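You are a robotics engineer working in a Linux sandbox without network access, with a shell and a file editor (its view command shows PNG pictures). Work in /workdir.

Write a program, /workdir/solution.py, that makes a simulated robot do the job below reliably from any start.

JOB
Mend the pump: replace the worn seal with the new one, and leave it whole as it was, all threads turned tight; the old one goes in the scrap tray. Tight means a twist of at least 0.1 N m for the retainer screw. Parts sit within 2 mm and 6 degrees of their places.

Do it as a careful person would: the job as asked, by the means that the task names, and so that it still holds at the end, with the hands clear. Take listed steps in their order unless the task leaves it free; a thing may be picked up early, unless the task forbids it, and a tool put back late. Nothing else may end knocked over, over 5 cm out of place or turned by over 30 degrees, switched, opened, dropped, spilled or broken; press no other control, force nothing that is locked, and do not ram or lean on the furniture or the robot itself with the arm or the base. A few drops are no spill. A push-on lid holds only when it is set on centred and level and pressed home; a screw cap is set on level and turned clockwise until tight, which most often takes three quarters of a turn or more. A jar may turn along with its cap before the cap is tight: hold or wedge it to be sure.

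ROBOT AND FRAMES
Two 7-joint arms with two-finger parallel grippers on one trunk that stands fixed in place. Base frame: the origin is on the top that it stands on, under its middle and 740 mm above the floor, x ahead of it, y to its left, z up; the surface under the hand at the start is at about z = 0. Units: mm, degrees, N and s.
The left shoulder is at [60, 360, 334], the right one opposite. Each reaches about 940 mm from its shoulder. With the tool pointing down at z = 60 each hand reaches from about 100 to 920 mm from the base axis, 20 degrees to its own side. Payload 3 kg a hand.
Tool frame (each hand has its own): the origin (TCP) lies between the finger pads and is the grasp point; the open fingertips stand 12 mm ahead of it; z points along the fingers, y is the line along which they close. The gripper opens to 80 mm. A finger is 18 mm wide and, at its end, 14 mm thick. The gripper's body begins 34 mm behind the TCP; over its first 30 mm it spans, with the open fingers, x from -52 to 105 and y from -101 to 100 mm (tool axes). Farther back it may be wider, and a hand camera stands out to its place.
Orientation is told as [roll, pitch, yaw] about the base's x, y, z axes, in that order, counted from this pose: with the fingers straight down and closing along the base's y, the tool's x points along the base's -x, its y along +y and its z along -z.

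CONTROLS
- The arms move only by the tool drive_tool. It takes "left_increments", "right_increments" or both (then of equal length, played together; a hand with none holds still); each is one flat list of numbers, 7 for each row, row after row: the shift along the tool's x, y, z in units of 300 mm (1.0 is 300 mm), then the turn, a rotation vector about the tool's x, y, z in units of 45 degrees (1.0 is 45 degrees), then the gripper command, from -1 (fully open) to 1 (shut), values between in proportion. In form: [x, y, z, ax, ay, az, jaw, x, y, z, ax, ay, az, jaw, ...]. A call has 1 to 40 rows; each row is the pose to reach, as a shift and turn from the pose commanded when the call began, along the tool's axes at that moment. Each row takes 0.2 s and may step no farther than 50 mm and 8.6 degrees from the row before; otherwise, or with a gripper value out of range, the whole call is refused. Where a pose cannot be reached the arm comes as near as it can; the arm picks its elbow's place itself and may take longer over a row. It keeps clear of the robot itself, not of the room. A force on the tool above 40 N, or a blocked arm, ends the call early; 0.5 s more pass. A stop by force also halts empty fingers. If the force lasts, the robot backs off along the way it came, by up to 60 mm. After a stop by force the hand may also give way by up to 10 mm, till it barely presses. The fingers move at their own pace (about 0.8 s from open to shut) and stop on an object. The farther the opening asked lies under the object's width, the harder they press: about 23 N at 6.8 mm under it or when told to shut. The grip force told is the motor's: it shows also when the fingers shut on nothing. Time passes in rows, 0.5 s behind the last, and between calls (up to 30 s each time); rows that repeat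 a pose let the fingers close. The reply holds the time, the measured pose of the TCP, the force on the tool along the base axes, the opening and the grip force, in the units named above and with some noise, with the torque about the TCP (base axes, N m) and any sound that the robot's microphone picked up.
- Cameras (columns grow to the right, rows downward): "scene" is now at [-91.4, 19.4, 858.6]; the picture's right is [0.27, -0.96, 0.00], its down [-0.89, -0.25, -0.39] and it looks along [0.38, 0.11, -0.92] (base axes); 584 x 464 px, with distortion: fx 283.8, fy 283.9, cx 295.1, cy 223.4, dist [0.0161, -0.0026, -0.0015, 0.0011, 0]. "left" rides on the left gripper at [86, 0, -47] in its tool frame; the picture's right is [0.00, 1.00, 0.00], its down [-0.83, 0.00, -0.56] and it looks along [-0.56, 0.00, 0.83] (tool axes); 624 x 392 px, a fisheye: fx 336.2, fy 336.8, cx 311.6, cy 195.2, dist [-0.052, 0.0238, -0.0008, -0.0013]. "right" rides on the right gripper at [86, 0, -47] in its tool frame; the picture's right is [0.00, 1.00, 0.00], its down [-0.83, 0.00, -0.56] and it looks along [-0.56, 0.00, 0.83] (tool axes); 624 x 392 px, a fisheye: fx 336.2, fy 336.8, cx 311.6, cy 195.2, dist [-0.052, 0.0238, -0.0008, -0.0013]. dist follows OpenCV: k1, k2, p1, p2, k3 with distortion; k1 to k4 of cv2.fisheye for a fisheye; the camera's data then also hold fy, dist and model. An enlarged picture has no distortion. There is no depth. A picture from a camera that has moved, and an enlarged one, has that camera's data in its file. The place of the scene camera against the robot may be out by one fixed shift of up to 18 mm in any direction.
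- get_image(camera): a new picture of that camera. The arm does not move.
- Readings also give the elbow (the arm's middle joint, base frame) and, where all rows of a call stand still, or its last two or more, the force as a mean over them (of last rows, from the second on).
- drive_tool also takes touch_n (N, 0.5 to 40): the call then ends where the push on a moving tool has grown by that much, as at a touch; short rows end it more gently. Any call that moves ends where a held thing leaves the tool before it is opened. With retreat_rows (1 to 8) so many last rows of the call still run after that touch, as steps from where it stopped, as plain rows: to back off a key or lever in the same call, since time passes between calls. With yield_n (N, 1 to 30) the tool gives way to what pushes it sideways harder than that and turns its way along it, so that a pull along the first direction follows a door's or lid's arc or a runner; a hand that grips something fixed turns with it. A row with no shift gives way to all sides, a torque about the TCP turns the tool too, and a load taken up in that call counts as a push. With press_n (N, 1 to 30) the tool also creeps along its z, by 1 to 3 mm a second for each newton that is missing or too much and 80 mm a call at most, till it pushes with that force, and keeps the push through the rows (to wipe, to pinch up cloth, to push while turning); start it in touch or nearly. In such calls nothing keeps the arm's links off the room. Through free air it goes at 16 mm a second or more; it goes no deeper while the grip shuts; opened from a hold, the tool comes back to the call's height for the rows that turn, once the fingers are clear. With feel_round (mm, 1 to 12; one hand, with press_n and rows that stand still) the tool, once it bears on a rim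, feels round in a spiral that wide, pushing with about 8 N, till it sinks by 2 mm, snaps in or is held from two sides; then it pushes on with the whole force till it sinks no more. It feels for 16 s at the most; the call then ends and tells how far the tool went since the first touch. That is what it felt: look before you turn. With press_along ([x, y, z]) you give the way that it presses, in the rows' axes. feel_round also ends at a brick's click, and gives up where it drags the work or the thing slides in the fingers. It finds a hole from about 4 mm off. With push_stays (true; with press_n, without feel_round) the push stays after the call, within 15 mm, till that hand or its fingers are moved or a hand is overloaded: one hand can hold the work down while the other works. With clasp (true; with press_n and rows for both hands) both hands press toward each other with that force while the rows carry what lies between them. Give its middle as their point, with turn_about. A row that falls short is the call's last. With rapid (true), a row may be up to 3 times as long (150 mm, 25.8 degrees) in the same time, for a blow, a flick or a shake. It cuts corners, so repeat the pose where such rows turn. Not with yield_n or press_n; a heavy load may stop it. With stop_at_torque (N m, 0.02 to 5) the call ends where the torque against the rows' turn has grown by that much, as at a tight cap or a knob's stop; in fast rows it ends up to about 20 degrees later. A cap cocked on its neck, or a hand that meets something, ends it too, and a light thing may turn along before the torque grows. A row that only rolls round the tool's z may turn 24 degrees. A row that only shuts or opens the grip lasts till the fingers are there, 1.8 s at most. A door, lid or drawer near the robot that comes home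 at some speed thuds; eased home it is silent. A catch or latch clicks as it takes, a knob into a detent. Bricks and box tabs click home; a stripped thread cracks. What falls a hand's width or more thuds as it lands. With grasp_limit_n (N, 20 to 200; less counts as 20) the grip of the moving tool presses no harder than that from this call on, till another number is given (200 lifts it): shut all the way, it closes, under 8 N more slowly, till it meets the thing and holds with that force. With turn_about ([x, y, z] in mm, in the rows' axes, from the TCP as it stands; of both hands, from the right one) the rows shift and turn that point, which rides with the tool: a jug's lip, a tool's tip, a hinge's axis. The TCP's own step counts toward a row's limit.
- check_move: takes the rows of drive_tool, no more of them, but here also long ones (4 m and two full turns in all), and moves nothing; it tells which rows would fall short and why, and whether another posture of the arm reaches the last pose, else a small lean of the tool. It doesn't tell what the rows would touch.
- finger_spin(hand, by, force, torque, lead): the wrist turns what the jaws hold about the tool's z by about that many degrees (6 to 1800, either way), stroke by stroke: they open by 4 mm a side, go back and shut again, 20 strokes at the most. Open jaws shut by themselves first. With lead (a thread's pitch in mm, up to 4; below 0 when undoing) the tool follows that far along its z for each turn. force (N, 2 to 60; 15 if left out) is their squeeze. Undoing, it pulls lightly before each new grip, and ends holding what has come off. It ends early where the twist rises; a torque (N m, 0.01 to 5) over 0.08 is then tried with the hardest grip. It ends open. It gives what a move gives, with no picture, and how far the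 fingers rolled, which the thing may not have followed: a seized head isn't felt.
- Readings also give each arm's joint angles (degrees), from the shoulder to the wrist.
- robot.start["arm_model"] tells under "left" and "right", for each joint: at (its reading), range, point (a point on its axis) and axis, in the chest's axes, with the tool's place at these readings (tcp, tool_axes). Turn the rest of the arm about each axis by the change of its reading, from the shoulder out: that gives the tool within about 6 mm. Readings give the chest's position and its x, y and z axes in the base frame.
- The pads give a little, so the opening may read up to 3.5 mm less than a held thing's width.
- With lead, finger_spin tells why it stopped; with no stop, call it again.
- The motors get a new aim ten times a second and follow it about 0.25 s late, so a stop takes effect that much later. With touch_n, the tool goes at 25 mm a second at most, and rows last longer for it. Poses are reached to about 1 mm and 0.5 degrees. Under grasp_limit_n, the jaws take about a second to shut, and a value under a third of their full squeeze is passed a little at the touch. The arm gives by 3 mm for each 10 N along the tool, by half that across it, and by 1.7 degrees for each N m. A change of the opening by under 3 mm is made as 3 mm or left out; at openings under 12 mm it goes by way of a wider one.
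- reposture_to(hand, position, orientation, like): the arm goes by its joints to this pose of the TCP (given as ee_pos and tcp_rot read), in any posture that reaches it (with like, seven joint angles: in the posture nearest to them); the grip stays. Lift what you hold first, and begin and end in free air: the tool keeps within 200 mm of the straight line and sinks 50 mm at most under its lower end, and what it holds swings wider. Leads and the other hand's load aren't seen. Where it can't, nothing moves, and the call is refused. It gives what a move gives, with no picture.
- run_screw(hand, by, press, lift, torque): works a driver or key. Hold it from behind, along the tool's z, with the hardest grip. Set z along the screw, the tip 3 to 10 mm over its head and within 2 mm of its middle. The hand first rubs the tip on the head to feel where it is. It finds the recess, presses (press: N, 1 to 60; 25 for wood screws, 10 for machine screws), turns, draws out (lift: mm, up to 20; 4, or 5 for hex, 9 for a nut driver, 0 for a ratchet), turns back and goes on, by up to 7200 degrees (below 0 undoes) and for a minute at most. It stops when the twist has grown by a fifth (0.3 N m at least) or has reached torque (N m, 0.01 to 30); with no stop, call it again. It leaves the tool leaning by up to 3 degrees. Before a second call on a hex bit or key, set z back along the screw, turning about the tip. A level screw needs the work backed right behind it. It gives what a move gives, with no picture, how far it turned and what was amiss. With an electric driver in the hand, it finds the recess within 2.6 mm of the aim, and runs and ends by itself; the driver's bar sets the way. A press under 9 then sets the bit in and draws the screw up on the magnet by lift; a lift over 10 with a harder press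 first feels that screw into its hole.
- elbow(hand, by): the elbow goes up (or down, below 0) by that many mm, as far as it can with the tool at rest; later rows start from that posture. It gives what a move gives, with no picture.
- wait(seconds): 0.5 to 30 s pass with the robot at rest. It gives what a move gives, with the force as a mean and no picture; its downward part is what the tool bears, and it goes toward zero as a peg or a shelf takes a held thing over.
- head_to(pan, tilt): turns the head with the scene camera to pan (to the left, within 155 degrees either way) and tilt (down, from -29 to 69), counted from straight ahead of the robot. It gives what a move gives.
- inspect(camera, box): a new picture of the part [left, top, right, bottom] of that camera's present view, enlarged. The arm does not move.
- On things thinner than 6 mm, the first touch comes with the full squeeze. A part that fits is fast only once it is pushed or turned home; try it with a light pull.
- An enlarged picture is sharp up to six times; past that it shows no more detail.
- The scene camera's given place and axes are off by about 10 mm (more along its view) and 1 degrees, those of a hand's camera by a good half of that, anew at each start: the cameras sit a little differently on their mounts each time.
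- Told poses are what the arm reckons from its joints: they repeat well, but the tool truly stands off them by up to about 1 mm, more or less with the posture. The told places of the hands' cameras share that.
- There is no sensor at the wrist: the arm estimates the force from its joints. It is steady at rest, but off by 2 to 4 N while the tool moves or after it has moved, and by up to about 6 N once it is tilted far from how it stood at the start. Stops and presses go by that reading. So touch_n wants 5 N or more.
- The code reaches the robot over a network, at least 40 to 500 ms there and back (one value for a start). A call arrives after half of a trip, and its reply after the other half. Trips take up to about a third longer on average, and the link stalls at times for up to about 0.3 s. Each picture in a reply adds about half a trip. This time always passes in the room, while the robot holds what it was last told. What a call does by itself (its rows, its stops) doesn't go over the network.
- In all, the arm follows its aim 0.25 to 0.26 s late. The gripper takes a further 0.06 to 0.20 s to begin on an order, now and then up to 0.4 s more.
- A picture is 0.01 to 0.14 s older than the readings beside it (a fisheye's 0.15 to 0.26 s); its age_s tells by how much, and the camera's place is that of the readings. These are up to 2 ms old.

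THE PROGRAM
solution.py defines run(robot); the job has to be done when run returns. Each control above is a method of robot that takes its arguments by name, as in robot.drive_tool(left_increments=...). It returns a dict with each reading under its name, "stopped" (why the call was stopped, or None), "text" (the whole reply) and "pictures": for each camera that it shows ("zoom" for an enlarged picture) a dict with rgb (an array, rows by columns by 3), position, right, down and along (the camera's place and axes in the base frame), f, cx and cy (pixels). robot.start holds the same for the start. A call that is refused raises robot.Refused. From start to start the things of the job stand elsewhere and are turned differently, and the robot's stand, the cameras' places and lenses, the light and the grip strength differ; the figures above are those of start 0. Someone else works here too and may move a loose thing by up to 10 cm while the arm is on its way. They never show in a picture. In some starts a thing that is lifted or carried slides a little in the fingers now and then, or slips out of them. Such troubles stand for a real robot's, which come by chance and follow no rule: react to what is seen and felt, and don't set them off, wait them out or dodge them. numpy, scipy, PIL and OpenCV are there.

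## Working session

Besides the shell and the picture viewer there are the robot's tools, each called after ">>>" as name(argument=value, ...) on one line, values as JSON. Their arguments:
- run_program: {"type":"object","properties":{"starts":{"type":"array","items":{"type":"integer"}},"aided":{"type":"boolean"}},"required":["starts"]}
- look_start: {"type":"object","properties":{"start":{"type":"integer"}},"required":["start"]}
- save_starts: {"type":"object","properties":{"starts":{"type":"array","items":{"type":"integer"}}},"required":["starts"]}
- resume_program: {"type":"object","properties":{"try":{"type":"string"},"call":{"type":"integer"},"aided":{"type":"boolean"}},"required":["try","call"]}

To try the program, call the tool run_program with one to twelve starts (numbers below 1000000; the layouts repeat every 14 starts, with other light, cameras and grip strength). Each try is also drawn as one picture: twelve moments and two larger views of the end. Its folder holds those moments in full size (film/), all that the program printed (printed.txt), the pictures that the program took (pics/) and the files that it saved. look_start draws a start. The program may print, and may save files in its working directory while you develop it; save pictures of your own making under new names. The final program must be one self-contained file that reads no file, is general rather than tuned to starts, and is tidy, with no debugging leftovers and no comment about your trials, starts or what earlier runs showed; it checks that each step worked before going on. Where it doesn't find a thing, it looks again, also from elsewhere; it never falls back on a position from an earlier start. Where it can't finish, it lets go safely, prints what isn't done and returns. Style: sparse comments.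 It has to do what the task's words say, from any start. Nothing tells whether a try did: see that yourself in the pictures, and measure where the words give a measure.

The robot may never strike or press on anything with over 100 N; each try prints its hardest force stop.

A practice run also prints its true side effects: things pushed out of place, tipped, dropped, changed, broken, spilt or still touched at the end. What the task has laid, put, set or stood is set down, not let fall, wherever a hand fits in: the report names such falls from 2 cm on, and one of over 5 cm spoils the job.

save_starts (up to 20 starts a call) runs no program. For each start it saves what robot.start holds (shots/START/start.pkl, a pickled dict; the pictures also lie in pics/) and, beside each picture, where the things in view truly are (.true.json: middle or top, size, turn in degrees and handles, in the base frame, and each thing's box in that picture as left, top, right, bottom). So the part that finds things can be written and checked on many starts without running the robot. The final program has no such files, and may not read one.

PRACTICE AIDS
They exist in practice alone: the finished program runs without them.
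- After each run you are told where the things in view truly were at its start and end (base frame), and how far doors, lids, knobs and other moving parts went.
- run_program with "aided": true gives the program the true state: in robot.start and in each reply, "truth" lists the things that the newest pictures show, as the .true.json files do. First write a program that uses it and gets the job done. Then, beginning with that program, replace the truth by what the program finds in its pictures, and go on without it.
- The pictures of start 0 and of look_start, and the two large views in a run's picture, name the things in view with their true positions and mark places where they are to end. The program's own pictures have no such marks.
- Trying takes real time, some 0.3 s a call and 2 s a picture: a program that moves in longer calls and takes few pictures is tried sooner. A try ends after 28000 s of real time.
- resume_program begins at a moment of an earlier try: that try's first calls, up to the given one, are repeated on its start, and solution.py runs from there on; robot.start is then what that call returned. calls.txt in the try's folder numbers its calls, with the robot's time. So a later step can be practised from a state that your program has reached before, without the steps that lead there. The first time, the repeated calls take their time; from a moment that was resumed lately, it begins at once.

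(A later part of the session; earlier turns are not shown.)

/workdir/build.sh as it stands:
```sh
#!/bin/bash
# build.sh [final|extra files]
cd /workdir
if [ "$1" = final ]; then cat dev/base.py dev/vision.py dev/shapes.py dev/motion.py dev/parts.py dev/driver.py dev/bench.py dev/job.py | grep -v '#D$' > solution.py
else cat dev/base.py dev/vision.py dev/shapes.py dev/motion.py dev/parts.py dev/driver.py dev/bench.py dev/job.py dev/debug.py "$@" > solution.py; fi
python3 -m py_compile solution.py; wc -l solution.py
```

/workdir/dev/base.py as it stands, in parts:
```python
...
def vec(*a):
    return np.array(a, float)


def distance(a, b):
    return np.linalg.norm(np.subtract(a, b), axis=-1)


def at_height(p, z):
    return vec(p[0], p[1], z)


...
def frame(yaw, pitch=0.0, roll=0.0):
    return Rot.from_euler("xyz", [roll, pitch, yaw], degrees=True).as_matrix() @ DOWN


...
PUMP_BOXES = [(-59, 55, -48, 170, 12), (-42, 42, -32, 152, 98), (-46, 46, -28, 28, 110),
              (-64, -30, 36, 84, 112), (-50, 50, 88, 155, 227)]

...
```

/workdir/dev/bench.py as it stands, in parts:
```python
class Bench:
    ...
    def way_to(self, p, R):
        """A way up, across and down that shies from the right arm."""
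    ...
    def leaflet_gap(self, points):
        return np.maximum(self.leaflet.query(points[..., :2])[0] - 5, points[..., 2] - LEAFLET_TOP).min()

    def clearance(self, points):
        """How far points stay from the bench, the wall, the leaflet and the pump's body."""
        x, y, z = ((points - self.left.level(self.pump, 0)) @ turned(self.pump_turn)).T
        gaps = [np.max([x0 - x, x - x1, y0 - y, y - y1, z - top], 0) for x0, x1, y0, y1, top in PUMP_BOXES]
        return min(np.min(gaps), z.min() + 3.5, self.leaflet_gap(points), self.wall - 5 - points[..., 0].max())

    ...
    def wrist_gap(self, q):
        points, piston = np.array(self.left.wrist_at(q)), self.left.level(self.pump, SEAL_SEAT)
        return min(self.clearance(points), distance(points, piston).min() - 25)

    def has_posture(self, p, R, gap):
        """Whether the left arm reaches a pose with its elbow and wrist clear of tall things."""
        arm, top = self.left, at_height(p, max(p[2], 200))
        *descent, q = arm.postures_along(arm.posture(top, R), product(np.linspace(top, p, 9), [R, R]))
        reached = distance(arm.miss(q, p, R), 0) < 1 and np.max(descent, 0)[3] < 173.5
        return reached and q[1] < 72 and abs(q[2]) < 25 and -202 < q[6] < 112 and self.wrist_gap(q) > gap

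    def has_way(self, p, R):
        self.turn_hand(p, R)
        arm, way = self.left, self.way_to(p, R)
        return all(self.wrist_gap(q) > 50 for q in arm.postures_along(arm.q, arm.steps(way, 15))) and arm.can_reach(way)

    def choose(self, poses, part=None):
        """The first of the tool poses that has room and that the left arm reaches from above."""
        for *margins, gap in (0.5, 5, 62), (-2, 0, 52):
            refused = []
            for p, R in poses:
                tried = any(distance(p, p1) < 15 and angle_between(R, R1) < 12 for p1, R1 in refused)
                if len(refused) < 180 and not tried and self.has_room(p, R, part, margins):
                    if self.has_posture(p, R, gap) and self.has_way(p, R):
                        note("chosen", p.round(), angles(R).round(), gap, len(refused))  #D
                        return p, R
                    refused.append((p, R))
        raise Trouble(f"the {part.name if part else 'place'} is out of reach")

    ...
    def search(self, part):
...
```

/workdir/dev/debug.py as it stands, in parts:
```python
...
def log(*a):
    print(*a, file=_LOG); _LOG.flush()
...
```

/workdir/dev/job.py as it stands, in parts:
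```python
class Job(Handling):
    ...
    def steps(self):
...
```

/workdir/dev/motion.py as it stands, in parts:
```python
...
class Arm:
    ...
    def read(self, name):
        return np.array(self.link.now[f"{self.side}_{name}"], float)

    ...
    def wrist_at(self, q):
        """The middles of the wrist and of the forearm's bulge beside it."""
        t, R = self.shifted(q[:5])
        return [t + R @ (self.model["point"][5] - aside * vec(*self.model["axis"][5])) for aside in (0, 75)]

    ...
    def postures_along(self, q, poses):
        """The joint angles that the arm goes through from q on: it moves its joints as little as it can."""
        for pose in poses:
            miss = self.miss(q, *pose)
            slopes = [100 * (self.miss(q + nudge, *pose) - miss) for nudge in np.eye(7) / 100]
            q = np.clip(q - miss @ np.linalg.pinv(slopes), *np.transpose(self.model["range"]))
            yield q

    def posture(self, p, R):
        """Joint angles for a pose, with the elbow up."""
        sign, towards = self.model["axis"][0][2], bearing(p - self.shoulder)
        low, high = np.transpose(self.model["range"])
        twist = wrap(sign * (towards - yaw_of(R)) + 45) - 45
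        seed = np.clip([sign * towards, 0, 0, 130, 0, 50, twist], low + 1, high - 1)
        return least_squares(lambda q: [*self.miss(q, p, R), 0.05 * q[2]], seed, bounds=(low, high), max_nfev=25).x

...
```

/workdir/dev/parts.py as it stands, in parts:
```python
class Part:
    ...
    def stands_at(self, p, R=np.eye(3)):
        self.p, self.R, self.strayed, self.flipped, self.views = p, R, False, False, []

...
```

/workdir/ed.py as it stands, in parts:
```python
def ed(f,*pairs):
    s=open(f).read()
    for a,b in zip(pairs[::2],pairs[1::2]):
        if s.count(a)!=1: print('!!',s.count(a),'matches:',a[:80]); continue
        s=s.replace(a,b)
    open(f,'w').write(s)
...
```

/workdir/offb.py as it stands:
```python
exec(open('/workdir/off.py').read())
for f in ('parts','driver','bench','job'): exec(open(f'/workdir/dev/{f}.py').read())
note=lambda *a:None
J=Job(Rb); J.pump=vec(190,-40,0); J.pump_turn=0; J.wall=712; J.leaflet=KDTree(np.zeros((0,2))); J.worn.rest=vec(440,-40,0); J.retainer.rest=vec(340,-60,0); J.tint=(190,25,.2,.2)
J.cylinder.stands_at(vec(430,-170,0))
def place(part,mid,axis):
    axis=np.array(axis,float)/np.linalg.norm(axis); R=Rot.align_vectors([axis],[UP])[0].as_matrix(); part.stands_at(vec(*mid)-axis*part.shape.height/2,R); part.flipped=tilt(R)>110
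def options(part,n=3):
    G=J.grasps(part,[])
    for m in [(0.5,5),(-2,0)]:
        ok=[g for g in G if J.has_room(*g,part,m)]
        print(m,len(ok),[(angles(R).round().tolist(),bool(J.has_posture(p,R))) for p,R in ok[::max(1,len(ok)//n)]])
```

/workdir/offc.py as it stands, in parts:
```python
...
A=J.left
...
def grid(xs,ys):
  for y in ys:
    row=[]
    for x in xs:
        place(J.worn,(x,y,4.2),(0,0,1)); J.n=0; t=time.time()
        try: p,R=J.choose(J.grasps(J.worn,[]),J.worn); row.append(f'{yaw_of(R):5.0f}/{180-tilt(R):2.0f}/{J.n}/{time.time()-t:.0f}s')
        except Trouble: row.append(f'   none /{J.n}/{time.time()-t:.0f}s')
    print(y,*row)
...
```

>>> run_program(starts=[8400,8401,8402,8403,8404,8405,8406,8407,8410,8411,8412,8413], aided=true)

```text
start 8400: the program ran to its end; ended at 651 s after 353 calls; force stops 0; side effects: none; picture: runs/067_start8400/film.png
truly, at the start (base frame, mm): new seal middle [250.0, -260.0, 20.0], turned -90.0 degrees; finned cylinder middle [190.0, -40.0, 134.0], turned -90.0 degrees; scrap tray top [250.0, 600.0, 4.0], turned -180.0 degrees; cup seal leaflet middle [483.0, 404.0, 133.0], turned -93.0 degrees; electric cross screwdriver middle [211.0, 390.0, 159.0], turned -90.0 degrees
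truly, at the end (base frame, mm): new seal middle [190.0, -40.0, 134.0], turned -157.0 degrees; seal retainer middle [190.0, -41.0, 139.0], turned 112.0 degrees; finned cylinder middle [191.0, -40.0, 134.0], turned -91.0 degrees; retainer screw middle [190.0, -40.0, 137.0], turned -73.0 degrees; worn seal middle [255.0, 600.0, 8.0], turned 148.0 degrees; scrap tray top [250.0, 600.0, 4.0], turned 180.0 degrees; electric cross screwdriver middle [212.0, 388.0, 159.0], turned -90.0 degrees; cup seal leaflet middle [483.0, 404.0, 133.0], turned -93.0 degrees
truly, parts that move: way bar (green end pushed in: it drives in; red: o slides from -5 (shut) to 5 (open) mm: -5 at the start, -5 to 5 on the way, -5 at the end; electric cross screwdriver shaft turns from 0 (shut) to 360 (open) degrees: -0 at the start, -0 to 5700.1 on the way, 3392.1 at the end
The pump is mended.

start 8401: the program ran to its end; ended at 780 s after 364 calls; force stops 0; side effects: none; picture: runs/067_start8401/film.png
truly, at the start (base frame, mm): new seal middle [250.0, -260.0, 20.0], turned -90.0 degrees; finned cylinder middle [190.0, -40.0, 134.0], turned -90.0 degrees; scrap tray top [250.0, 600.0, 4.0], turned -180.0 degrees; cup seal leaflet middle [497.0, 444.0, 133.0], turned -79.0 degrees; electric cross screwdriver middle [211.0, 390.0, 159.0], turned -90.0 degrees
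truly, at the end (base frame, mm): new seal middle [250.0, -260.0, 20.0], turned -90.0 degrees; seal retainer middle [277.0, -9.0, 13.0], turned -174.0 degrees; finned cylinder middle [431.0, -169.0, 24.0], turned -90.0 degrees; worn seal middle [190.0, -40.0, 134.0], turned -90.0 degrees; scrap tray top [250.0, 600.0, 4.0], turned -180.0 degrees
truly, parts that move: way bar (green end pushed in: it drives in; red: o slides from -5 (shut) to 5 (open) mm: -5 at the start, -5 to -5 on the way, -5 at the end; electric cross screwdriver shaft turns from 0 (shut) to 360 (open) degrees: -0 at the start, -0 to 6434.6 on the way, 6434.6 at the end
Stopped: the retainer is out of reach. Not done: take off the retainer, scrap the worn seal, fit the new seal, refit the retainer, tighten the screw, put the driver back, refit the cylinder.

start 8402: the program ran to its end; ended at 795 s after 435 calls; force stops 0; side effects: none; picture: runs/067_start8402/film.png
truly, at the start (base frame, mm): new seal middle [250.0, -310.0, 20.0], turned -90.0 degrees; finned cylinder middle [190.0, -90.0, 134.0], turned -90.0 degrees; cup seal leaflet middle [473.0, 410.0, 133.0], turned -89.0 degrees
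truly, at the end (base frame, mm): new seal middle [191.0, -91.0, 134.0], turned 162.0 degrees; seal retainer middle [190.0, -91.0, 139.0], turned -55.0 degrees; finned cylinder middle [191.0, -91.0, 134.0], turned -90.0 degrees; retainer screw middle [190.0, -90.0, 137.0], turned -161.0 degrees; worn seal middle [253.0, 546.0, 8.0], turned -10.0 degrees; scrap tray top [250.0, 550.0, 4.0], turned 180.0 degrees; electric cross screwdriver middle [212.0, 340.0, 159.0], turned -90.0 degrees; cup seal leaflet middle [473.0, 410.0, 133.0], turned -89.0 degrees
truly, parts that move: way bar (green end pushed in: it drives in; red: o slides from -5 (shut) to 5 (open) mm: -5 at the start, -5 to 5 on the way, -5 at the end; electric cross screwdriver shaft turns from 0 (shut) to 360 (open) degrees: -0 at the start, -0 to 6126 on the way, 3821.3 at the end
The pump is mended.

start 8403: the program ran to its end; ended at 488 s after 234 calls; force stops 0; side effects: none; picture: runs/067_start8403/film.png
truly, at the start (base frame, mm): new seal middle [250.0, -260.0, 20.0], turned -90.0 degrees; finned cylinder middle [190.0, -40.0, 134.0], turned -90.0 degrees; scrap tray top [250.0, 600.0, 4.0], turned -180.0 degrees; cup seal leaflet middle [492.0, 430.0, 133.0], turned -96.0 degrees; electric cross screwdriver middle [211.0, 390.0, 159.0], turned -90.0 degrees
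truly, at the end (base frame, mm): new seal middle [250.0, -260.0, 20.0], turned -90.0 degrees; seal retainer middle [343.0, -67.0, 8.0], turned 79.0 degrees; finned cylinder middle [431.0, -171.0, 24.0], turned -89.0 degrees; retainer screw middle [281.0, -72.0, 4.0], turned 106.0 degrees; worn seal middle [190.0, -40.0, 134.0], turned -90.0 degrees; scrap tray top [250.0, 600.0, 4.0], turned -180.0 degrees
truly, parts that move: way bar (green end pushed in: it drives in; red: o slides from -5 (shut) to 5 (open) mm: -5 at the start, -5 to -5 on the way, -5 at the end; electric cross screwdriver shaft turns from 0 (shut) to 360 (open) degrees: -0 at the start, -0 to 5447.3 on the way, 5447.3 at the end
Stopped: the retainer is out of reach. Not done: take off the retainer, scrap the worn seal, fit the new seal, refit the retainer, tighten the screw, put the driver back, refit the cylinder.

start 8404: the program ran to its end; ended at 783 s after 390 calls; force stops 0; side effects: none; picture: runs/067_start8404/film.png
truly, at the start (base frame, mm): new seal middle [250.0, -260.0, 20.0], turned -90.0 degrees; finned cylinder middle [190.0, -40.0, 134.0], turned -90.0 degrees; scrap tray top [250.0, 600.0, 4.0], turned -180.0 degrees; cup seal leaflet middle [514.0, 377.0, 133.0], turned -100.0 degrees; electric cross screwdriver middle [211.0, 390.0, 159.0], turned -90.0 degrees; way bar (green end pushed in: it drives in; red: o middle [216.0, 390.0, 108.0], slid to -5.0 (shut -5.0, open 5.0)
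truly, at the end (base frame, mm): new seal middle [250.0, -260.0, 20.0], turned -90.0 degrees; seal retainer middle [189.0, -41.0, 139.0], turned -105.0 degrees; finned cylinder middle [430.0, -171.0, 24.0], turned -90.0 degrees; retainer screw middle [190.0, -40.0, 143.0], turned -55.0 degrees; worn seal middle [189.0, -40.0, 134.0], turned -105.0 degrees; scrap tray top [250.0, 600.0, 4.0], turned -180.0 degrees
truly, parts that move: way bar (green end pushed in: it drives in; red: o slides from -5 (shut) to 5 (open) mm: -5 at the start, -5 to -5 on the way, -5 at the end; electric cross screwdriver shaft turns from 0 (shut) to 360 (open) degrees: -0 at the start, -0 to 5681.3 on the way, 5681.3 at the end
Stopped: the retainer cannot be brought to its place. Not done: take off the retainer, scrap the worn seal, fit the new seal, refit the retainer, tighten the screw, put the driver back, refit the cylinder.

start 8405: the program ran to its end; ended at 307 s after 148 calls; force stops 0; side effects: none; picture: runs/067_start8405/film.png
truly, at the start (base frame, mm): new seal middle [250.0, -260.0, 20.0], turned -90.0 degrees; finned cylinder middle [190.0, -40.0, 134.0], turned -90.0 degrees; scrap tray top [250.0, 600.0, 4.0], turned -180.0 degrees; cup seal leaflet middle [574.0, 384.0, 133.0], turned -91.0 degrees; electric cross screwdriver middle [211.0, 390.0, 159.0], turned -90.0 degrees; tool block middle [210.0, 390.0, 35.0], turned -90.0 degrees
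truly, at the end (base frame, mm): new seal middle [250.0, -260.0, 20.0], turned -90.0 degrees; seal retainer middle [444.0, -40.0, 8.0], turned -30.0 degrees; finned cylinder middle [430.0, -170.0, 24.0], turned -90.0 degrees; worn seal middle [191.0, -39.0, 134.0], turned -90.0 degrees; scrap tray top [250.0, 600.0, 4.0], turned -180.0 degrees
truly, parts that move: way bar (green end pushed in: it drives in; red: o slides from -5 (shut) to 5 (open) mm: -5 at the start, -5 to -5 on the way, -5 at the end; electric cross screwdriver shaft turns from 0 (shut) to 360 (open) degrees: -0 at the start, -0 to 5016.2 on the way, 5016.2 at the end
Stopped: the retainer is out of reach. Not done: take off the retainer, scrap the worn seal, fit the new seal, refit the retainer, tighten the screw, put the driver back, refit the cylinder.

start 8406: the program ran to its end; ended at 281 s after 135 calls; force stops 0; side effects: none; picture: runs/067_start8406/film.png
truly, at the start (base frame, mm): new seal middle [250.0, -260.0, 20.0], turned -90.0 degrees; finned cylinder middle [190.0, -40.0, 134.0], turned -90.0 degrees; cup seal leaflet middle [478.0, 365.0, 133.0], turned -103.0 degrees; electric cross screwdriver middle [211.0, 390.0, 159.0], turned -90.0 degrees
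truly, at the end (base frame, mm): new seal middle [250.0, -260.0, 20.0], turned -90.0 degrees; seal retainer middle [327.0, -59.0, 8.0], turned -56.0 degrees; finned cylinder middle [431.0, -170.0, 24.0], turned -90.0 degrees; worn seal middle [190.0, -40.0, 134.0], turned -90.0 degrees; scrap tray top [250.0, 600.0, 4.0], turned -180.0 degrees
truly, parts that move: way bar (green end pushed in: it drives in; red: o slides from -5 (shut) to 5 (open) mm: -5 at the start, -5 to -5 on the way, -5 at the end; electric cross screwdriver shaft turns from 0 (shut) to 360 (open) degrees: -0 at the start, -0 to 5333.6 on the way, 5333.6 at the end
Stopped: the retainer is out of reach. Not done: take off the retainer, scrap the worn seal, fit the new seal, refit the retainer, tighten the screw, put the driver back, refit the cylinder.

start 8407: the program ran to its end; ended at 443 s after 227 calls; force stops 0; side effects: none; picture: runs/067_start8407/film.png
truly, at the start (base frame, mm): new seal middle [250.0, -260.0, 20.0], turned -90.0 degrees; finned cylinder middle [190.0, -40.0, 134.0], turned -90.0 degrees; scrap tray top [250.0, 600.0, 4.0], turned -180.0 degrees; cup seal leaflet middle [454.0, 336.0, 133.0], turned -80.0 degrees; electric cross screwdriver middle [211.0, 390.0, 159.0], turned -90.0 degrees
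truly, at the end (base frame, mm): new seal middle [250.0, -260.0, 20.0], turned -90.0 degrees; seal retainer middle [335.0, -100.0, 8.0], turned -130.0 degrees; finned cylinder middle [429.0, -170.0, 24.0], turned 89.0 degrees; worn seal middle [189.0, -40.0, 134.0], turned -93.0 degrees; scrap tray top [250.0, 600.0, 4.0], turned -180.0 degrees
truly, parts that move: way bar (green end pushed in: it drives in; red: o slides from -5 (shut) to 5 (open) mm: -5 at the start, -5 to -5 on the way, -5 at the end; electric cross screwdriver shaft turns from 0 (shut) to 360 (open) degrees: -0 at the start, -0 to 6301.2 on the way, 6301.2 at the end
Stopped: the retainer is out of reach. Not done: take off the retainer, scrap the worn seal, fit the new seal, refit the retainer, tighten the screw, put the driver back, refit the cylinder.

start 8410: the program ran to its end; ended at 336 s after 166 calls; force stops 0; side effects: none; picture: runs/067_start8410/film.png
truly, at the start (base frame, mm): new seal middle [250.0, -260.0, 20.0], turned -90.0 degrees; finned cylinder middle [190.0, -40.0, 134.0], turned -90.0 degrees; scrap tray top [250.0, 600.0, 4.0], turned 180.0 degrees; cup seal leaflet middle [513.0, 336.0, 133.0], turned -84.0 degrees; electric cross screwdriver middle [211.0, 390.0, 159.0], turned -90.0 degrees; returned twin pump middle [181.0, 20.0, 120.0], turned -90.0 degrees
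truly, at the end (base frame, mm): new seal middle [250.0, -260.0, 20.0], turned -90.0 degrees; seal retainer middle [190.0, -40.0, 139.0], turned -90.0 degrees; finned cylinder middle [432.0, -170.0, 24.0], turned -89.0 degrees; retainer screw middle [191.0, -40.0, 143.0], turned -93.0 degrees; worn seal middle [190.0, -40.0, 134.0], turned -90.0 degrees; scrap tray top [250.0, 600.0, 4.0], turned 180.0 degrees
truly, parts that move: way bar (green end pushed in: it drives in; red: o slides from -5 (shut) to 5 (open) mm: -5 at the start, -5 to -5 on the way, -5 at the end; electric cross screwdriver shaft turns from 0 (shut) to 360 (open) degrees: -0 at the start, -0 to 6542.8 on the way, 6542.8 at the end
Stopped: the retainer is out of reach. Not done: take off the retainer, scrap the worn seal, fit the new seal, refit the retainer, tighten the screw, put the driver back, refit the cylinder.

start 8411: the program ran to its end; ended at 722 s after 415 calls; force stops 0; side effects: none; picture: runs/067_start8411/film.png
truly, at the start (base frame, mm): new seal middle [250.0, -310.0, 20.0], turned -90.0 degrees; finned cylinder middle [190.0, -90.0, 134.0], turned -90.0 degrees; scrap tray top [250.0, 550.0, 4.0], turned -180.0 degrees; cup seal leaflet middle [522.0, 214.0, 133.0], turned -77.0 degrees; electric cross screwdriver middle [211.0, 340.0, 159.0], turned -90.0 degrees; tool block middle [210.0, 340.0, 35.0], turned -90.0 degrees; returned twin pump middle [181.0, -30.0, 120.0], turned -90.0 degrees
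truly, at the end (base frame, mm): new seal middle [190.0, -90.0, 134.0], turned -163.0 degrees; seal retainer middle [190.0, -90.0, 139.0], turned -58.0 degrees; finned cylinder middle [190.0, -90.0, 134.0], turned -90.0 degrees; retainer screw middle [190.0, -90.0, 137.0], turned -136.0 degrees; worn seal middle [252.0, 550.0, 8.0], turned -124.0 degrees; scrap tray top [250.0, 550.0, 4.0], turned -180.0 degrees; cup seal leaflet middle [522.0, 214.0, 133.0], turned -77.0 degrees; electric cross screwdriver middle [212.0, 338.0, 159.0], turned -91.0 degrees
truly, parts that move: way bar (green end pushed in: it drives in; red: o slides from -5 (shut) to 5 (open) mm: -5 at the start, -5 to 5 on the way, -5 at the end; electric cross screwdriver shaft turns from 0 (shut) to 360 (open) degrees: -0 at the start, -0 to 4706.5 on the way, 2460.5 at the end
The pump is mended.

start 8412: the program ran to its end; ended at 561 s after 282 calls; force stops 0; side effects: rs worn was dropped, not set down; picture: runs/067_start8412/film.png
truly, at the start (base frame, mm): new seal middle [200.0, -310.0, 20.0], turned -90.0 degrees; finned cylinder middle [140.0, -90.0, 134.0], turned -90.0 degrees; cup seal leaflet middle [404.0, 323.0, 133.0], turned -104.0 degrees; electric cross screwdriver middle [199.0, 333.0, 159.0], turned -101.0 degrees; tool block middle [201.0, 332.0, 35.0], turned -104.0 degrees
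truly, at the end (base frame, mm): new seal middle [200.0, -310.0, 20.0], turned -90.0 degrees; seal retainer middle [290.0, -111.0, 8.0], turned -147.0 degrees; finned cylinder middle [380.0, -220.0, 24.0], turned -90.0 degrees; retainer screw middle [256.0, -105.0, 4.0], turned 95.0 degrees; worn seal middle [257.0, 279.0, 4.0], turned -164.0 degrees; scrap tray top [200.0, 550.0, 4.0], turned -180.0 degrees; electric cross screwdriver middle [203.0, 329.0, 159.0], turned -101.0 degrees; cup seal leaflet middle [404.0, 323.0, 133.0], turned -104.0 degrees; way bar (green end pushed in: it drives in; red: o middle [207.0, 329.0, 108.0], slid to -5.0 (shut -5.0, open 5.0)
truly, parts that move: way bar (green end pushed in: it drives in; red: o slides from -5 (shut) to 5 (open) mm: -5 at the start, -5 to -5 on the way, -5 at the end; electric cross screwdriver shaft turns from 0 (shut) to 360 (open) degrees: -0 at the start, -0 to 5653.2 on the way, 5653.2 at the end
Stopped: the worn seal is out of reach. Not done: scrap the worn seal, fit the new seal, refit the retainer, tighten the screw, put the driver back, refit the cylinder.

start 8413: the program ran to its end; ended at 291 s after 140 calls; force stops 0; side effects: none; picture: runs/067_start8413/film.png
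truly, at the start (base frame, mm): new seal middle [250.0, -260.0, 20.0], turned -90.0 degrees; finned cylinder middle [190.0, -40.0, 134.0], turned -90.0 degrees; scrap tray top [250.0, 600.0, 4.0], turned -180.0 degrees; cup seal leaflet middle [466.0, 429.0, 133.0], turned -104.0 degrees; electric cross screwdriver middle [211.0, 390.0, 159.0], turned -90.0 degrees
truly, at the end (base frame, mm): new seal middle [250.0, -260.0, 20.0], turned -90.0 degrees; seal retainer middle [444.0, -40.0, 8.0], turned -30.0 degrees; finned cylinder middle [430.0, -171.0, 24.0], turned -90.0 degrees; worn seal middle [190.0, -40.0, 134.0], turned -90.0 degrees; scrap tray top [250.0, 600.0, 4.0], turned -180.0 degrees
truly, parts that move: way bar (green end pushed in: it drives in; red: o slides from -5 (shut) to 5 (open) mm: -5 at the start, -5 to -5 on the way, -5 at the end; electric cross screwdriver shaft turns from 0 (shut) to 360 (open) degrees: -0 at the start, -0 to 5778.2 on the way, 5778.2 at the end
Stopped: the retainer is out of reach. Not done: take off the retainer, scrap the worn seal, fit the new seal, refit the retainer, tighten the screw, put the driver back, refit the cylinder.
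```

```bash
cd /workdir; grep -B14 -A16 -m1 Traceback runs/067_start8413/log.txt | sed 's/ Tz [^ ]*//; s/, /,/g' | cut -c1-220
```

```text
      T: seal retainer ([189.0,-40.0,156.0],-90.0,0); retainer screw ([190.0,-40.0,155.0],-148.0,0)
104 inspect left
   fit104 LIP 3 [188.6 -41.1 130.8] [ 0.1 -0.9  0.6] tilt 0 yaw -60.0 score 0.89
   fit104 LIP 3 [188.  -42.1 146.2] [-0.4 -1.9 -1. ] tilt 0 yaw -60.0 score 0.39
   >>104 stays 0.89 0.39
105 drive l 195.0 [188.5,-39.6,191.7] [0.0,0.1,120.0] F [-1.6,-1.0,-2.0] g 25.2 24.8 q [73,-8,-1,152,0,36,-168]   
      T: seal retainer ([189.0,-41.0,178.0],-90.0,0); retainer screw ([190.0,-40.0,176.0],-148.0,0)
   >>105 held retainer 0 0 False
106 drive l 197.1 [319.0,-80.3,229.7] [0.1,0.0,132.7] F [-0.9,-1.9,-1.4] g 25.2 25.1 q [65,2,-6,133,0,45,-168]   
      T: seal retainer ([320.0,-81.0,216.0],-77.0,0); retainer screw ([321.0,-80.0,214.0],-135.0,0); electric cross ([555.0,-275.0,342.0],125.0,6)
107 drive l 202.2 [318.4,-80.5,229.2] [-0.1,0.3,-66.9] F [1.2,-2.0,0.0] g 25.2 24.9 q [63,2,-4,133,0,46,-8]   
      T: seal retainer ([318.0,-79.0,215.0],83.0,0); retainer screw ([317.0,-79.0,214.0],25.0,0); electric cross ([555.0,-274.0,342.0],125.0,6)
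108 drive l 205.6 [319.0,-80.8,230.5] [-0.2,0.0,27.0] F [0.8,-1.8,-1.2] g 25.2 24.9 q [62,2,-3,133,0,45,86]   
      T: seal retainer ([318.0,-81.0,217.0],177.0,0); retainer screw ([318.0,-82.0,215.0],119.0,0)
Traceback (most recent call last):
  File "solution.py",line 1703,in run
    todo[0][1]()
    ~~~~~~~~~~^^
  File "solution.py",line 1640,in remove_retainer
    self.carry(self.retainer,self.set_aside)
    ~~~~~~~~~~^^^^^^^^^^^^^^^^^^^^^^^^^^^^^^^
  File "solution.py",line 1777,in carry
    return _carry(self,part,deliver)
  File "solution.py",line 1510,in carry
    return deliver(part)
  File "solution.py",line 1440,in set_aside
    p,R = self.choose([part.resting_pose(part.rest,R) for R in frames],part)
           ~~~~~~~~~~~^^^^^^^^^^^^^^^^^^^^^^^^^^^^^^^^^^^^^^^^^^^^^^^^^^^^^^^^^
  File "solution.py",line 1179,in choose
    raise Trouble(f"the {part.name if part else 'place'} is out of reach")
<run_path>.Trouble: the retainer is out of reach
```

```bash
cd /workdir; timeout 570 python3 - <<'E'
exec(open('offc.py').read())
import glob,re
rows=[]
for f in sorted(glob.glob('runs/0[3-6]*/log.txt')):
    t=open(f).read(); m=re.search(r'cal left (\[.*?\])',t)
    if not m: continue
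    pump=at_height(eval(m.group(1))[6:],0); prev=False
    for l in t.split('\n'):
        m=re.match(r'(\d+) drive l \S+ (\[.*?\]).* q (\[.*?\])',l)
        if not m: continue
        p=eval(m.group(2)); lean=bool(re.search(r'(wrist|forearm) (leant|on something)',l))
        if p[2]<130 and abs(p[1]-pump[1])<450:
            W=np.array(A.wrist_at(eval(m.group(3))))-pump
            x0,x1,y0,y1,top=PUMP_BOXES[-1]
            d=np.c_[np.maximum(x0-W[:,0],W[:,0]-x1),np.maximum(y0-W[:,1],W[:,1]-y1),W[:,2]-top]
            e=np.linalg.norm(np.maximum(d,0),axis=1)
            if e.min()<72 or lean: rows.append((f[5:-8],int(m.group(1)),lean,W.round(),e.round(),(p-pump).round()))
print(len(rows))
for r in rows:
    if r[2]: print(r[0],r[1],r[3].tolist(),r[4],r[5])
print('no contact')
seen=set()
for r in sorted([r for r in rows if not r[2]],key=lambda r:r[4].min()):
    if r[0] not in seen and len(seen)<22: seen.add(r[0]); print(r[0],r[1],r[3].tolist(),r[4],r[5])
E
```

```text
748
034_start2 157 [[74.0, 110.0, 229.0], [16.0, 63.0, 230.0]] [24. 25.] [131.  30.  29.]
034_start2 166 [[80.0, 101.0, 229.0], [21.0, 55.0, 229.0]] [30. 33.] [132.  30.  23.]
034_start2 167 [[80.0, 101.0, 229.0], [21.0, 55.0, 229.0]] [30. 33.] [130.  32.  22.]
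034_start2 168 [[78.0, 103.0, 239.0], [19.0, 57.0, 240.0]] [31. 34.] [129.  33.  30.]
035_start1 321 [[105.0, 178.0, 240.0], [59.0, 119.0, 243.0]] [61. 18.] [191. 104.  47.]
035_start1 322 [[105.0, 178.0, 240.0], [59.0, 119.0, 243.0]] [61. 18.] [191. 104.  47.]
035_start1 323 [[109.0, 183.0, 285.0], [59.0, 127.0, 287.0]] [87. 61.] [190. 104.  92.]
035_start1 328 [[140.0, 170.0, 233.0], [82.0, 123.0, 234.0]] [92. 33.] [191. 103.  25.]
035_start1 371 [[111.0, 157.0, 269.0], [48.0, 116.0, 267.0]] [74. 40.] [170.  88.  66.]
035_start3 64 [[91.0, 18.0, 250.0], [43.0, 69.0, 222.0]] [84. 19.] [122. -75.  51.]
035_start3 65 [[91.0, 18.0, 250.0], [43.0, 69.0, 222.0]] [84. 19.] [121. -75.  51.]
035_start3 66 [[87.0, 26.0, 298.0], [32.0, 65.0, 267.0]] [102.  46.] [122. -74.  96.]
041_start152 107 [[262.0, 155.0, 290.0], [227.0, 89.0, 292.0]] [221. 189.] [334. 102.  87.]
064_start26 107 [[56.0, -47.0, 176.0], [3.0, -83.0, 214.0]] [135. 171.] [  64. -216.   28.]
064_start26 108 [[47.0, -49.0, 176.0], [-7.0, -84.0, 214.0]] [137. 172.] [  62. -215.   27.]
064_start26 109 [[45.0, -46.0, 180.0], [-8.0, -82.0, 218.0]] [134. 170.] [  63. -216.   36.]
066_start12 114 [[6.0, -37.0, 210.0], [-56.0, -74.0, 230.0]] [125. 162.] [  46. -190.   49.]
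066_start12 115 [[6.0, -37.0, 210.0], [-56.0, -74.0, 230.0]] [125. 162.] [  46. -190.   49.]
066_start12 116 [[7.0, -39.0, 238.0], [-57.0, -73.0, 258.0]] [127. 165.] [  46. -190.   73.]
066_start12 121 [[27.0, -40.0, 203.0], [-40.0, -70.0, 221.0]] [128. 158.] [  47. -190.   35.]
066_start12 122 [[26.0, -39.0, 236.0], [-38.0, -72.0, 255.0]] [127. 163.] [  46. -187.   67.]
066_start12 186 [[27.0, -9.0, 208.0], [-48.0, -11.0, 202.0]] [97. 99.] [  47. -186.   73.]
066_start12 188 [[28.0, -14.0, 212.0], [-46.0, -16.0, 205.0]] [102. 104.] [  46. -189.   74.]
no contact
034_start2 158 [[74.0, 110.0, 229.0], [16.0, 63.0, 230.0]] [24. 25.] [131.  30.  29.]
035_start3 63 [[88.0, 24.0, 272.0], [35.0, 68.0, 243.0]] [87. 26.] [121. -71.  71.]
032_start2 296 [[79.0, 73.0, 223.0], [24.0, 23.0, 229.0]] [33. 65.] [130. -11.  22.]
035_start1 320 [[101.0, 176.0, 254.0], [61.0, 112.0, 258.0]] [61. 33.] [188. 104.  59.]
032_start7 129 [[62.0, 54.0, 229.0], [-2.0, 14.0, 228.0]] [36. 74.] [112. -15.  22.]
032_start5 359 [[63.0, 53.0, 237.0], [5.0, 6.0, 237.0]] [39. 82.] [122. -16.  30.]
032_start6 220 [[94.0, 66.0, 229.0], [22.0, 44.0, 230.0]] [49. 44.] [124. -18.  22.]
044_start163 210 [[125.0, 63.0, 228.0], [53.0, 41.0, 227.0]] [79. 47.] [151. -25.  22.]
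044_start171 150 [[93.0, 68.0, 225.0], [27.0, 33.0, 222.0]] [48. 55.] [147. -10.  23.]
045_start182 197 [[124.0, 64.0, 228.0], [53.0, 39.0, 228.0]] [78. 49.] [150. -20.  21.]
031_start113 174 [[114.0, 64.0, 224.0], [44.0, 38.0, 224.0]] [68. 50.] [149. -20.  22.]
038_start138 139 [[144.0, 157.0, 230.0], [100.0, 96.0, 230.0]] [94. 50.] [211. 110.  22.]
036_start130 186 [[120.0, 67.0, 231.0], [51.0, 37.0, 231.0]] [73. 51.] [151. -20.  22.]
034_start12 252 [[119.0, 65.0, 231.0], [49.0, 36.0, 231.0]] [72. 52.] [149. -20.  21.]
034_start9 215 [[115.0, 64.0, 223.0], [45.0, 36.0, 224.0]] [69. 52.] [149. -20.  21.]
044_start169 172 [[118.0, 60.0, 228.0], [47.0, 36.0, 228.0]] [74. 52.] [149. -20.  21.]
055_start8407 174 [[114.0, 65.0, 234.0], [45.0, 36.0, 235.0]] [68. 52.] [149. -19.  31.]
036_start131 357 [[142.0, 195.0, 227.0], [103.0, 131.0, 226.0]] [101.  53.] [222. 142.  22.]
055_start8403 172 [[116.0, 63.0, 231.0], [46.0, 35.0, 231.0]] [71. 53.] [150. -20.  22.]
055_start8412 202 [[116.0, 66.0, 223.0], [48.0, 35.0, 223.0]] [69. 53.] [150. -20.  21.]
032_start12 149 [[166.0, 114.0, 221.0], [102.0, 74.0, 221.0]] [116.  54.] [206.  42.  14.]
036_start127 185 [[114.0, 62.0, 230.0], [45.0, 34.0, 229.0]] [70. 54.] [150. -20.  21.]
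```

```bash
cd /workdir; grep -h "left_joint\|leant\|left_ee_pos\|left_tcp\|hardest" runs/05[789]_start42004/printed.txt | cut -c1-200; grep -n "def has_posture" -A8 final_056.py; grep -n "def wrist_at" -A5 final_056.py; timeout 570 python3 - <<'E'
exec(open('offc.py').read())
import glob,re
for f in glob.glob('runs/05[789]_start42004/printed.txt'):
    for m in re.finditer(r'left_joint angles: (\[.*?\])',open(f).read()):
        q=eval(m.group(1)); print(f,(np.array(A.wrist_at(q))-J.pump).round().tolist(),J.wrist_gap(q))
E
```

```text
left_ee_pos: [342.0, 159.7, 36.1]
left_tcp_rot: [3.8, 8.3, 170.9]
left_joint angles: [34.8, 16.1, 1.9, 167.3, 4.5, -12.6, -157.3]
the left forearm leant on something, up to 20 N
left_ee_pos: [343.3, 159.1, 48.4]
left_tcp_rot: [-0.2, 3.8, -99.7]
left_joint angles: [52.9, 11.0, -15.7, 162.7, -2.1, 8.7, -60.2]
the left forearm leant on something, up to 36 N
hardest press of base, trunk or arm so far: 31 N
left_ee_pos: [340.1, 159.3, 265.0]
left_tcp_rot: [0.9, 35.4, 170.4]
left_joint angles: [69.2, -52.1, -38.1, 173.9, -78.6, 42.8, -96.5]
hardest press of base, trunk or arm so far: 31 N
1117:    def has_posture(self, p, R):
1118-        """Whether the left arm reaches a pose with its elbow and wrist clear of tall things."""
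1119-        q = self.left.posture(p, R)
1120-        wrist, bulge = self.left.wrist_at(q)
1121-        return (distance(self.left.pose_at(q)[0], p) < 1 and q[1] < 72 and abs(q[2]) < 20 and -202 < q[6] < 112
1122-                and self.clearance(bulge) > 45 and self.leaflet_gap(wrist) > 55)
1123-
1124-    def choose(self, poses, part=None):
1125-        """The first of the tool poses that has room and that the left arm reaches from above."""
607:    def wrist_at(self, q):
608-        """The middles of the wrist and of the forearm's bulge beside it."""
609-        t, R = self.shifted(q[:5])
610-        return [t + R @ (self.model["point"][5] - aside * vec(*self.model["axis"][5])) for aside in (0, 75)]
611-
612-    def posture(self, p, R):
runs/057_start42004/printed.txt [[51.0, 264.0, 227.0], [11.0, 201.0, 227.0]] 45.5192325753259
runs/059_start42004/printed.txt [[40.0, 310.0, 427.0], [-22.0, 312.0, 384.0]] 156.9509168909409
runs/058_start42004/printed.txt [[83.0, 241.0, 258.0], [36.0, 184.0, 254.0]] 28.517504652497763
```

```bash
cd /workdir; python3 - <<'E'
from ed import *
ed('dev/base.py','(-50, 50, 88, 155, 227)','(-50, 50, 88, 168, 227)')
ed('dev/bench.py','''        gaps = [np.max([x0 - x, x - x1, y0 - y, y - y1, z - top], 0) for x0, x1, y0, y1, top in PUMP_BOXES]
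        return min(np.min(gaps), z.min()''','''        beyond = np.array([[x0 - x, x - x1, y0 - y, y - y1, z - top] for x0, x1, y0, y1, top in PUMP_BOXES])
        gaps = np.linalg.norm(beyond.clip(min=0), axis=1) + beyond.max(1).clip(max=0)
        return min(gaps.min(), z.min()''','''min(self.clearance(points), distance(points, piston).min() - 25)''','''min(self.clearance(points), self.leaflet_gap(points) - 10, distance(points, piston).min() - 35)''',
'self.wrist_gap(q) > 50 for','self.wrist_gap(q) > 38 for','(0.5, 5, 62), (-2, 0, 52)','(0.5, 5, 46), (-2, 0, 40)')
E
./build.sh dev/drops.py; timeout 570 python3 - <<'E'
exec(open('offc.py').read())
for pump in [(190,-40,0),(190,-90,0),(140,-90,0)]:
    J.pump=vec(*pump); J.cylinder.stands_at(J.pump+[240,-130,0]); J.retainer.stands_at(J.pump+[150,-20,0]); J.n=0
    for name,d,z in (('ret',[150,-20],22),('cyl',[240,-130],31),('spare',[250,0],13)):
        p=J.pump+[*d,z]; R=frame(120); A._q=A.posture(J.pump+[0,0,192],R); way=J.way_to(p,R)
        print(pump,name,[g for g in (40,46,50,55,60,80) if J.has_posture(p,R,g)][-1:],round(min(J.wrist_gap(q) for q in A.postures_along(A.q,A.steps(way,15)))),[w[0].round().tolist() for w in way[:2]])
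J.pump=vec(190,-40,0); J.cylinder.stands_at(J.pump+[240,-130,0]); J.retainer.stands_at(J.pump+[150,-20,0]); grid([305,340,400],[260,220,160,100,40])
E
for s in 8404 8401 8412; do echo == $s; grep -h ">>" runs/067_start$s/log.txt | grep "!!!\|held\|stays" | sed 's/  */ /g' | cut -c1-130 | head -50; done
```

```text
1799 solution.py
(190, -40, 0) ret [60] 60 [[190.0, -40.0, 200.0], [340.0, -60.0, 200.0]]
(190, -40, 0) cyl [80] 164 [[190.0, -40.0, 200.0], [430.0, -170.0, 200.0]]
(190, -40, 0) spare [80] 125 [[190.0, -40.0, 200.0], [440.0, -40.0, 200.0]]
(190, -90, 0) ret [60] 61 [[190.0, -90.0, 200.0], [340.0, -110.0, 200.0]]
(190, -90, 0) cyl [80] 161 [[190.0, -90.0, 200.0], [430.0, -220.0, 200.0]]
(190, -90, 0) spare [80] 117 [[190.0, -90.0, 200.0], [440.0, -90.0, 200.0]]
(140, -90, 0) ret [60] 64 [[140.0, -90.0, 200.0], [290.0, -110.0, 200.0]]
(140, -90, 0) cyl [80] 159 [[140.0, -90.0, 200.0], [380.0, -220.0, 200.0]]
(140, -90, 0) spare [80] 114 [[140.0, -90.0, 200.0], [390.0, -90.0, 200.0]]
260  -160/15/1/2s  -130/15/1/2s  -125/ 0/1/0s
220  -140/15/1/2s  -135/ 0/1/0s  -130/ 0/1/0s
160  -145/15/1/2s    90/15/2/2s  -140/ 0/1/0s
100    60/25/1/1s   150/15/1/1s   120/15/1/1s
40   145/25/1/1s   150/15/1/2s   120/15/1/1s
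== 8404
 >>43 held cylinder 0 0 False
 >>45 !!! dropped cylinder [ 391.1 -149.9 199.2]
 >>46 !!! search cylinder
 >>59 !!! found cylinder [ 338.9 -121.3 23.6] 0 0.78 ([339.0, -123.0, 24.0], 0)
 >>71 held cylinder 0 0 False
 >>133 stays 0.2 0.86
 >>143 stays 0.13 0.87
 >>153 stays 0.15 0.91
 >>163 stays 0.13 0.91
 >>173 stays 0.13 0.88
 >>182 !!! dropped retainer [189.1 -39.7 168.9]
 >>183 !!! search retainer
 >>193 !!! found retainer [190.1 -40. 139.9] 4 0.74 ([190.0, -40.0, 139.0], 0)
 >>201 !!! dropped retainer [188.9 -41.1 170.4]
 >>202 !!! search retainer
 >>211 !!! found retainer [190.1 -39.5 139.3] 3 0.8 ([190.0, -40.0, 139.0], 0)
 >>219 !!! dropped retainer [189.2 -39.7 170.1]
 >>220 !!! search retainer
 >>229 !!! found retainer [189.7 -39.7 139.9] 3 0.78 ([189.0, -40.0, 139.0], 0)
 >>237 !!! dropped retainer [189. -40.7 171.3]
 >>238 !!! search retainer
 >>247 !!! found retainer [189.8 -40.1 140.1] 5 0.73 ([190.0, -40.0, 139.0], 0)
 >>256 !!! dropped retainer [188.7 -40.3 169.7]
 >>257 !!! search retainer
 >>268 !!! found retainer [189.8 -40.5 139.2] 2 0.82 ([190.0, -41.0, 139.0], 0)
 >>277 !!! INJECT path [ 0. -1. 168.]
 >>278 !!! dropped retainer [188.9 -40.8 193.2]
 >>279 !!! search retainer
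 >>288 !!! found retainer [189.3 -40.2 140. ] 2 0.78 ([189.0, -40.0, 139.0], 0)
 >>296 !!! dropped retainer [187.3 -40.6 168.1]
 >>297 !!! search retainer
 >>306 !!! found retainer [189.5 -40.5 139.8] 3 0.81 ([189.0, -41.0, 139.0], 0)
 >>314 !!! dropped retainer [188.4 -41.2 169.9]
 >>315 !!! search retainer
 >>324 !!! found retainer [189.4 -40.1 139.7] 4 0.76 ([190.0, -40.0, 139.0], 0)
 >>333 !!! dropped retainer [188.6 -41.1 168.6]
 >>334 !!! search retainer
 >>345 !!! found retainer [189.8 -40.1 139.1] 1 0.79 ([190.0, -40.0, 139.0], 0)
 >>353 !!! dropped retainer [188.9 -41.3 170.3]
 >>354 !!! search retainer
 >>363 !!! found retainer [189.4 -40.5 139.1] 4 0.81 ([189.0, -41.0, 139.0], 0)
== 8401
 >>43 held cylinder 0 0 False
 >>45 !!! INJECT edge [ 4. -2. 199.]
 >>46 !!! dropped cylinder [216.3 -53.6 200.5]
 >>47 !!! search cylinder
 >>63 !!! found cylinder [ 245.9 -119.1 24.8] 180 0.67 ([247.0, -119.0, 24.0], 180)
 >>75 held cylinder 0 25 True
 >>85 !!! hand-over True [ 0.1 -0.5 0.5] [-1.2 0.3 -0.3] ([450.0, -4.0, 352.0], 92) [450.3 -3.7 351.4]
 >>95 !!! search cylinder
 >>115 !!! found cylinder [434.9 56.3 24.8] 180 0.59 ([434.0, 57.0, 24.0], 180)
 >>125 held cylinder 0 60 True
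 >>126 !!! dropped cylinder [360.9 -5.4 265.7]
 >>127 !!! search cylinder
 >>138 !!! found cylinder [393.6 25.8 24.8] 180 0.69 ([394.0, 26.0, 24.0], 180)
 >>148 held cylinder -15 60 True
 >>149 !!! dropped cylinder [323.8 -37.1 294. ]
 >>150 !!! search cylinder
 >>161 !!! found cylinder [370.7 -32.9 34.4] 111 0.62 ([371.0, -32.0, 33.0], 113)
 >>172 held cylinder 24 60 True
 >>174 !!! dropped cylinder [436. 141. 438.]
 >>175 !!! search cylinder
 >>190 !!! found cylinder [442.3 87.5 34.4] 111 0.59 ([442.0, 88.0, 33.0], 113)
 >>202 held cylinder 24 60 True
 >>212 !!! hand-over True [ 0.4 -0.2 -0.2] [ 0.3 -2.3 -2.6] ([452.0, -8.0, 349.0], 69) [451.9 -7.7 348.6]
 >>228 !!! search cylinder
 >>239 !!! found cylinder [ 429. -170.2 24.8] 0 0.75 ([430.0, -171.0, 24.0], 0)
 >>249 !!! dropped cylinder [ 430. -170.7 85.2]
 >>250 !!! search cylinder
 >>261 !!! found cylinder [ 428.9 -170.3 24.8] 0 0.77 ([430.0, -171.0, 24.0], 0)
 >>271 held cylinder 0 0 False
 >>334 stays 0.9 0.29
 >>335 held retainer 0 0 False
 >>339 !!! INJECT edge [ 35. -9. 303.]
== 8412
 >>45 held cylinder 0 0 False
 >>47 !!! INJECT path [120. -64. 200.]
 >>48 !!! dropped cylinder [ 269.8 -159.7 199.7]
 >>49 !!! search cylinder
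 >>61 !!! found cylinder [ 259.6 -154.1 25.9] 0 0.73 ([261.0, -155.0, 24.0], 0)
 >>71 held cylinder 0 0 False
 >>132 stays 0.12 0.88
 >>142 stays 0.9 0.24
 >>143 held retainer 0 0 False
 >>145 !!! INJECT path [ 47. -6. 200.]
 >>146 !!! dropped retainer [203.7 -98.5 199.9]
 >>147 !!! search retainer
 >>159 !!! found retainer [277.9 -74.7 9.2] 180 0.93 ([279.0, -74.0, 8.0], 180)
 >>196 held retainer -10 0 True
 >>209 !!! hand-over True [ 0.2 -3.5 -0.5] [2.2 4. 1.9] ([451.0, -14.0, 349.0], 101) [451.1 -12.7 349.6]
 >>226 !!! search retainer
 >>237 !!! found retainer [ 288.3 -109.3 9.2] 0 1.04 ([289.0, -109.0, 8.0], 0)
 >>247 held retainer -5 0 False
 >>261 held worn seal 0 0 False
 >>263 !!! INJECT path [278. 301. 318.]
 >>264 !!! dropped worn seal [417.7 218.8 318.4]
 >>265 !!! search worn seal
 >>278 !!! found worn seal [257.1 278.1 12.5] 0 0.62 ([257.0, 279.0, 4.0], 180)
```

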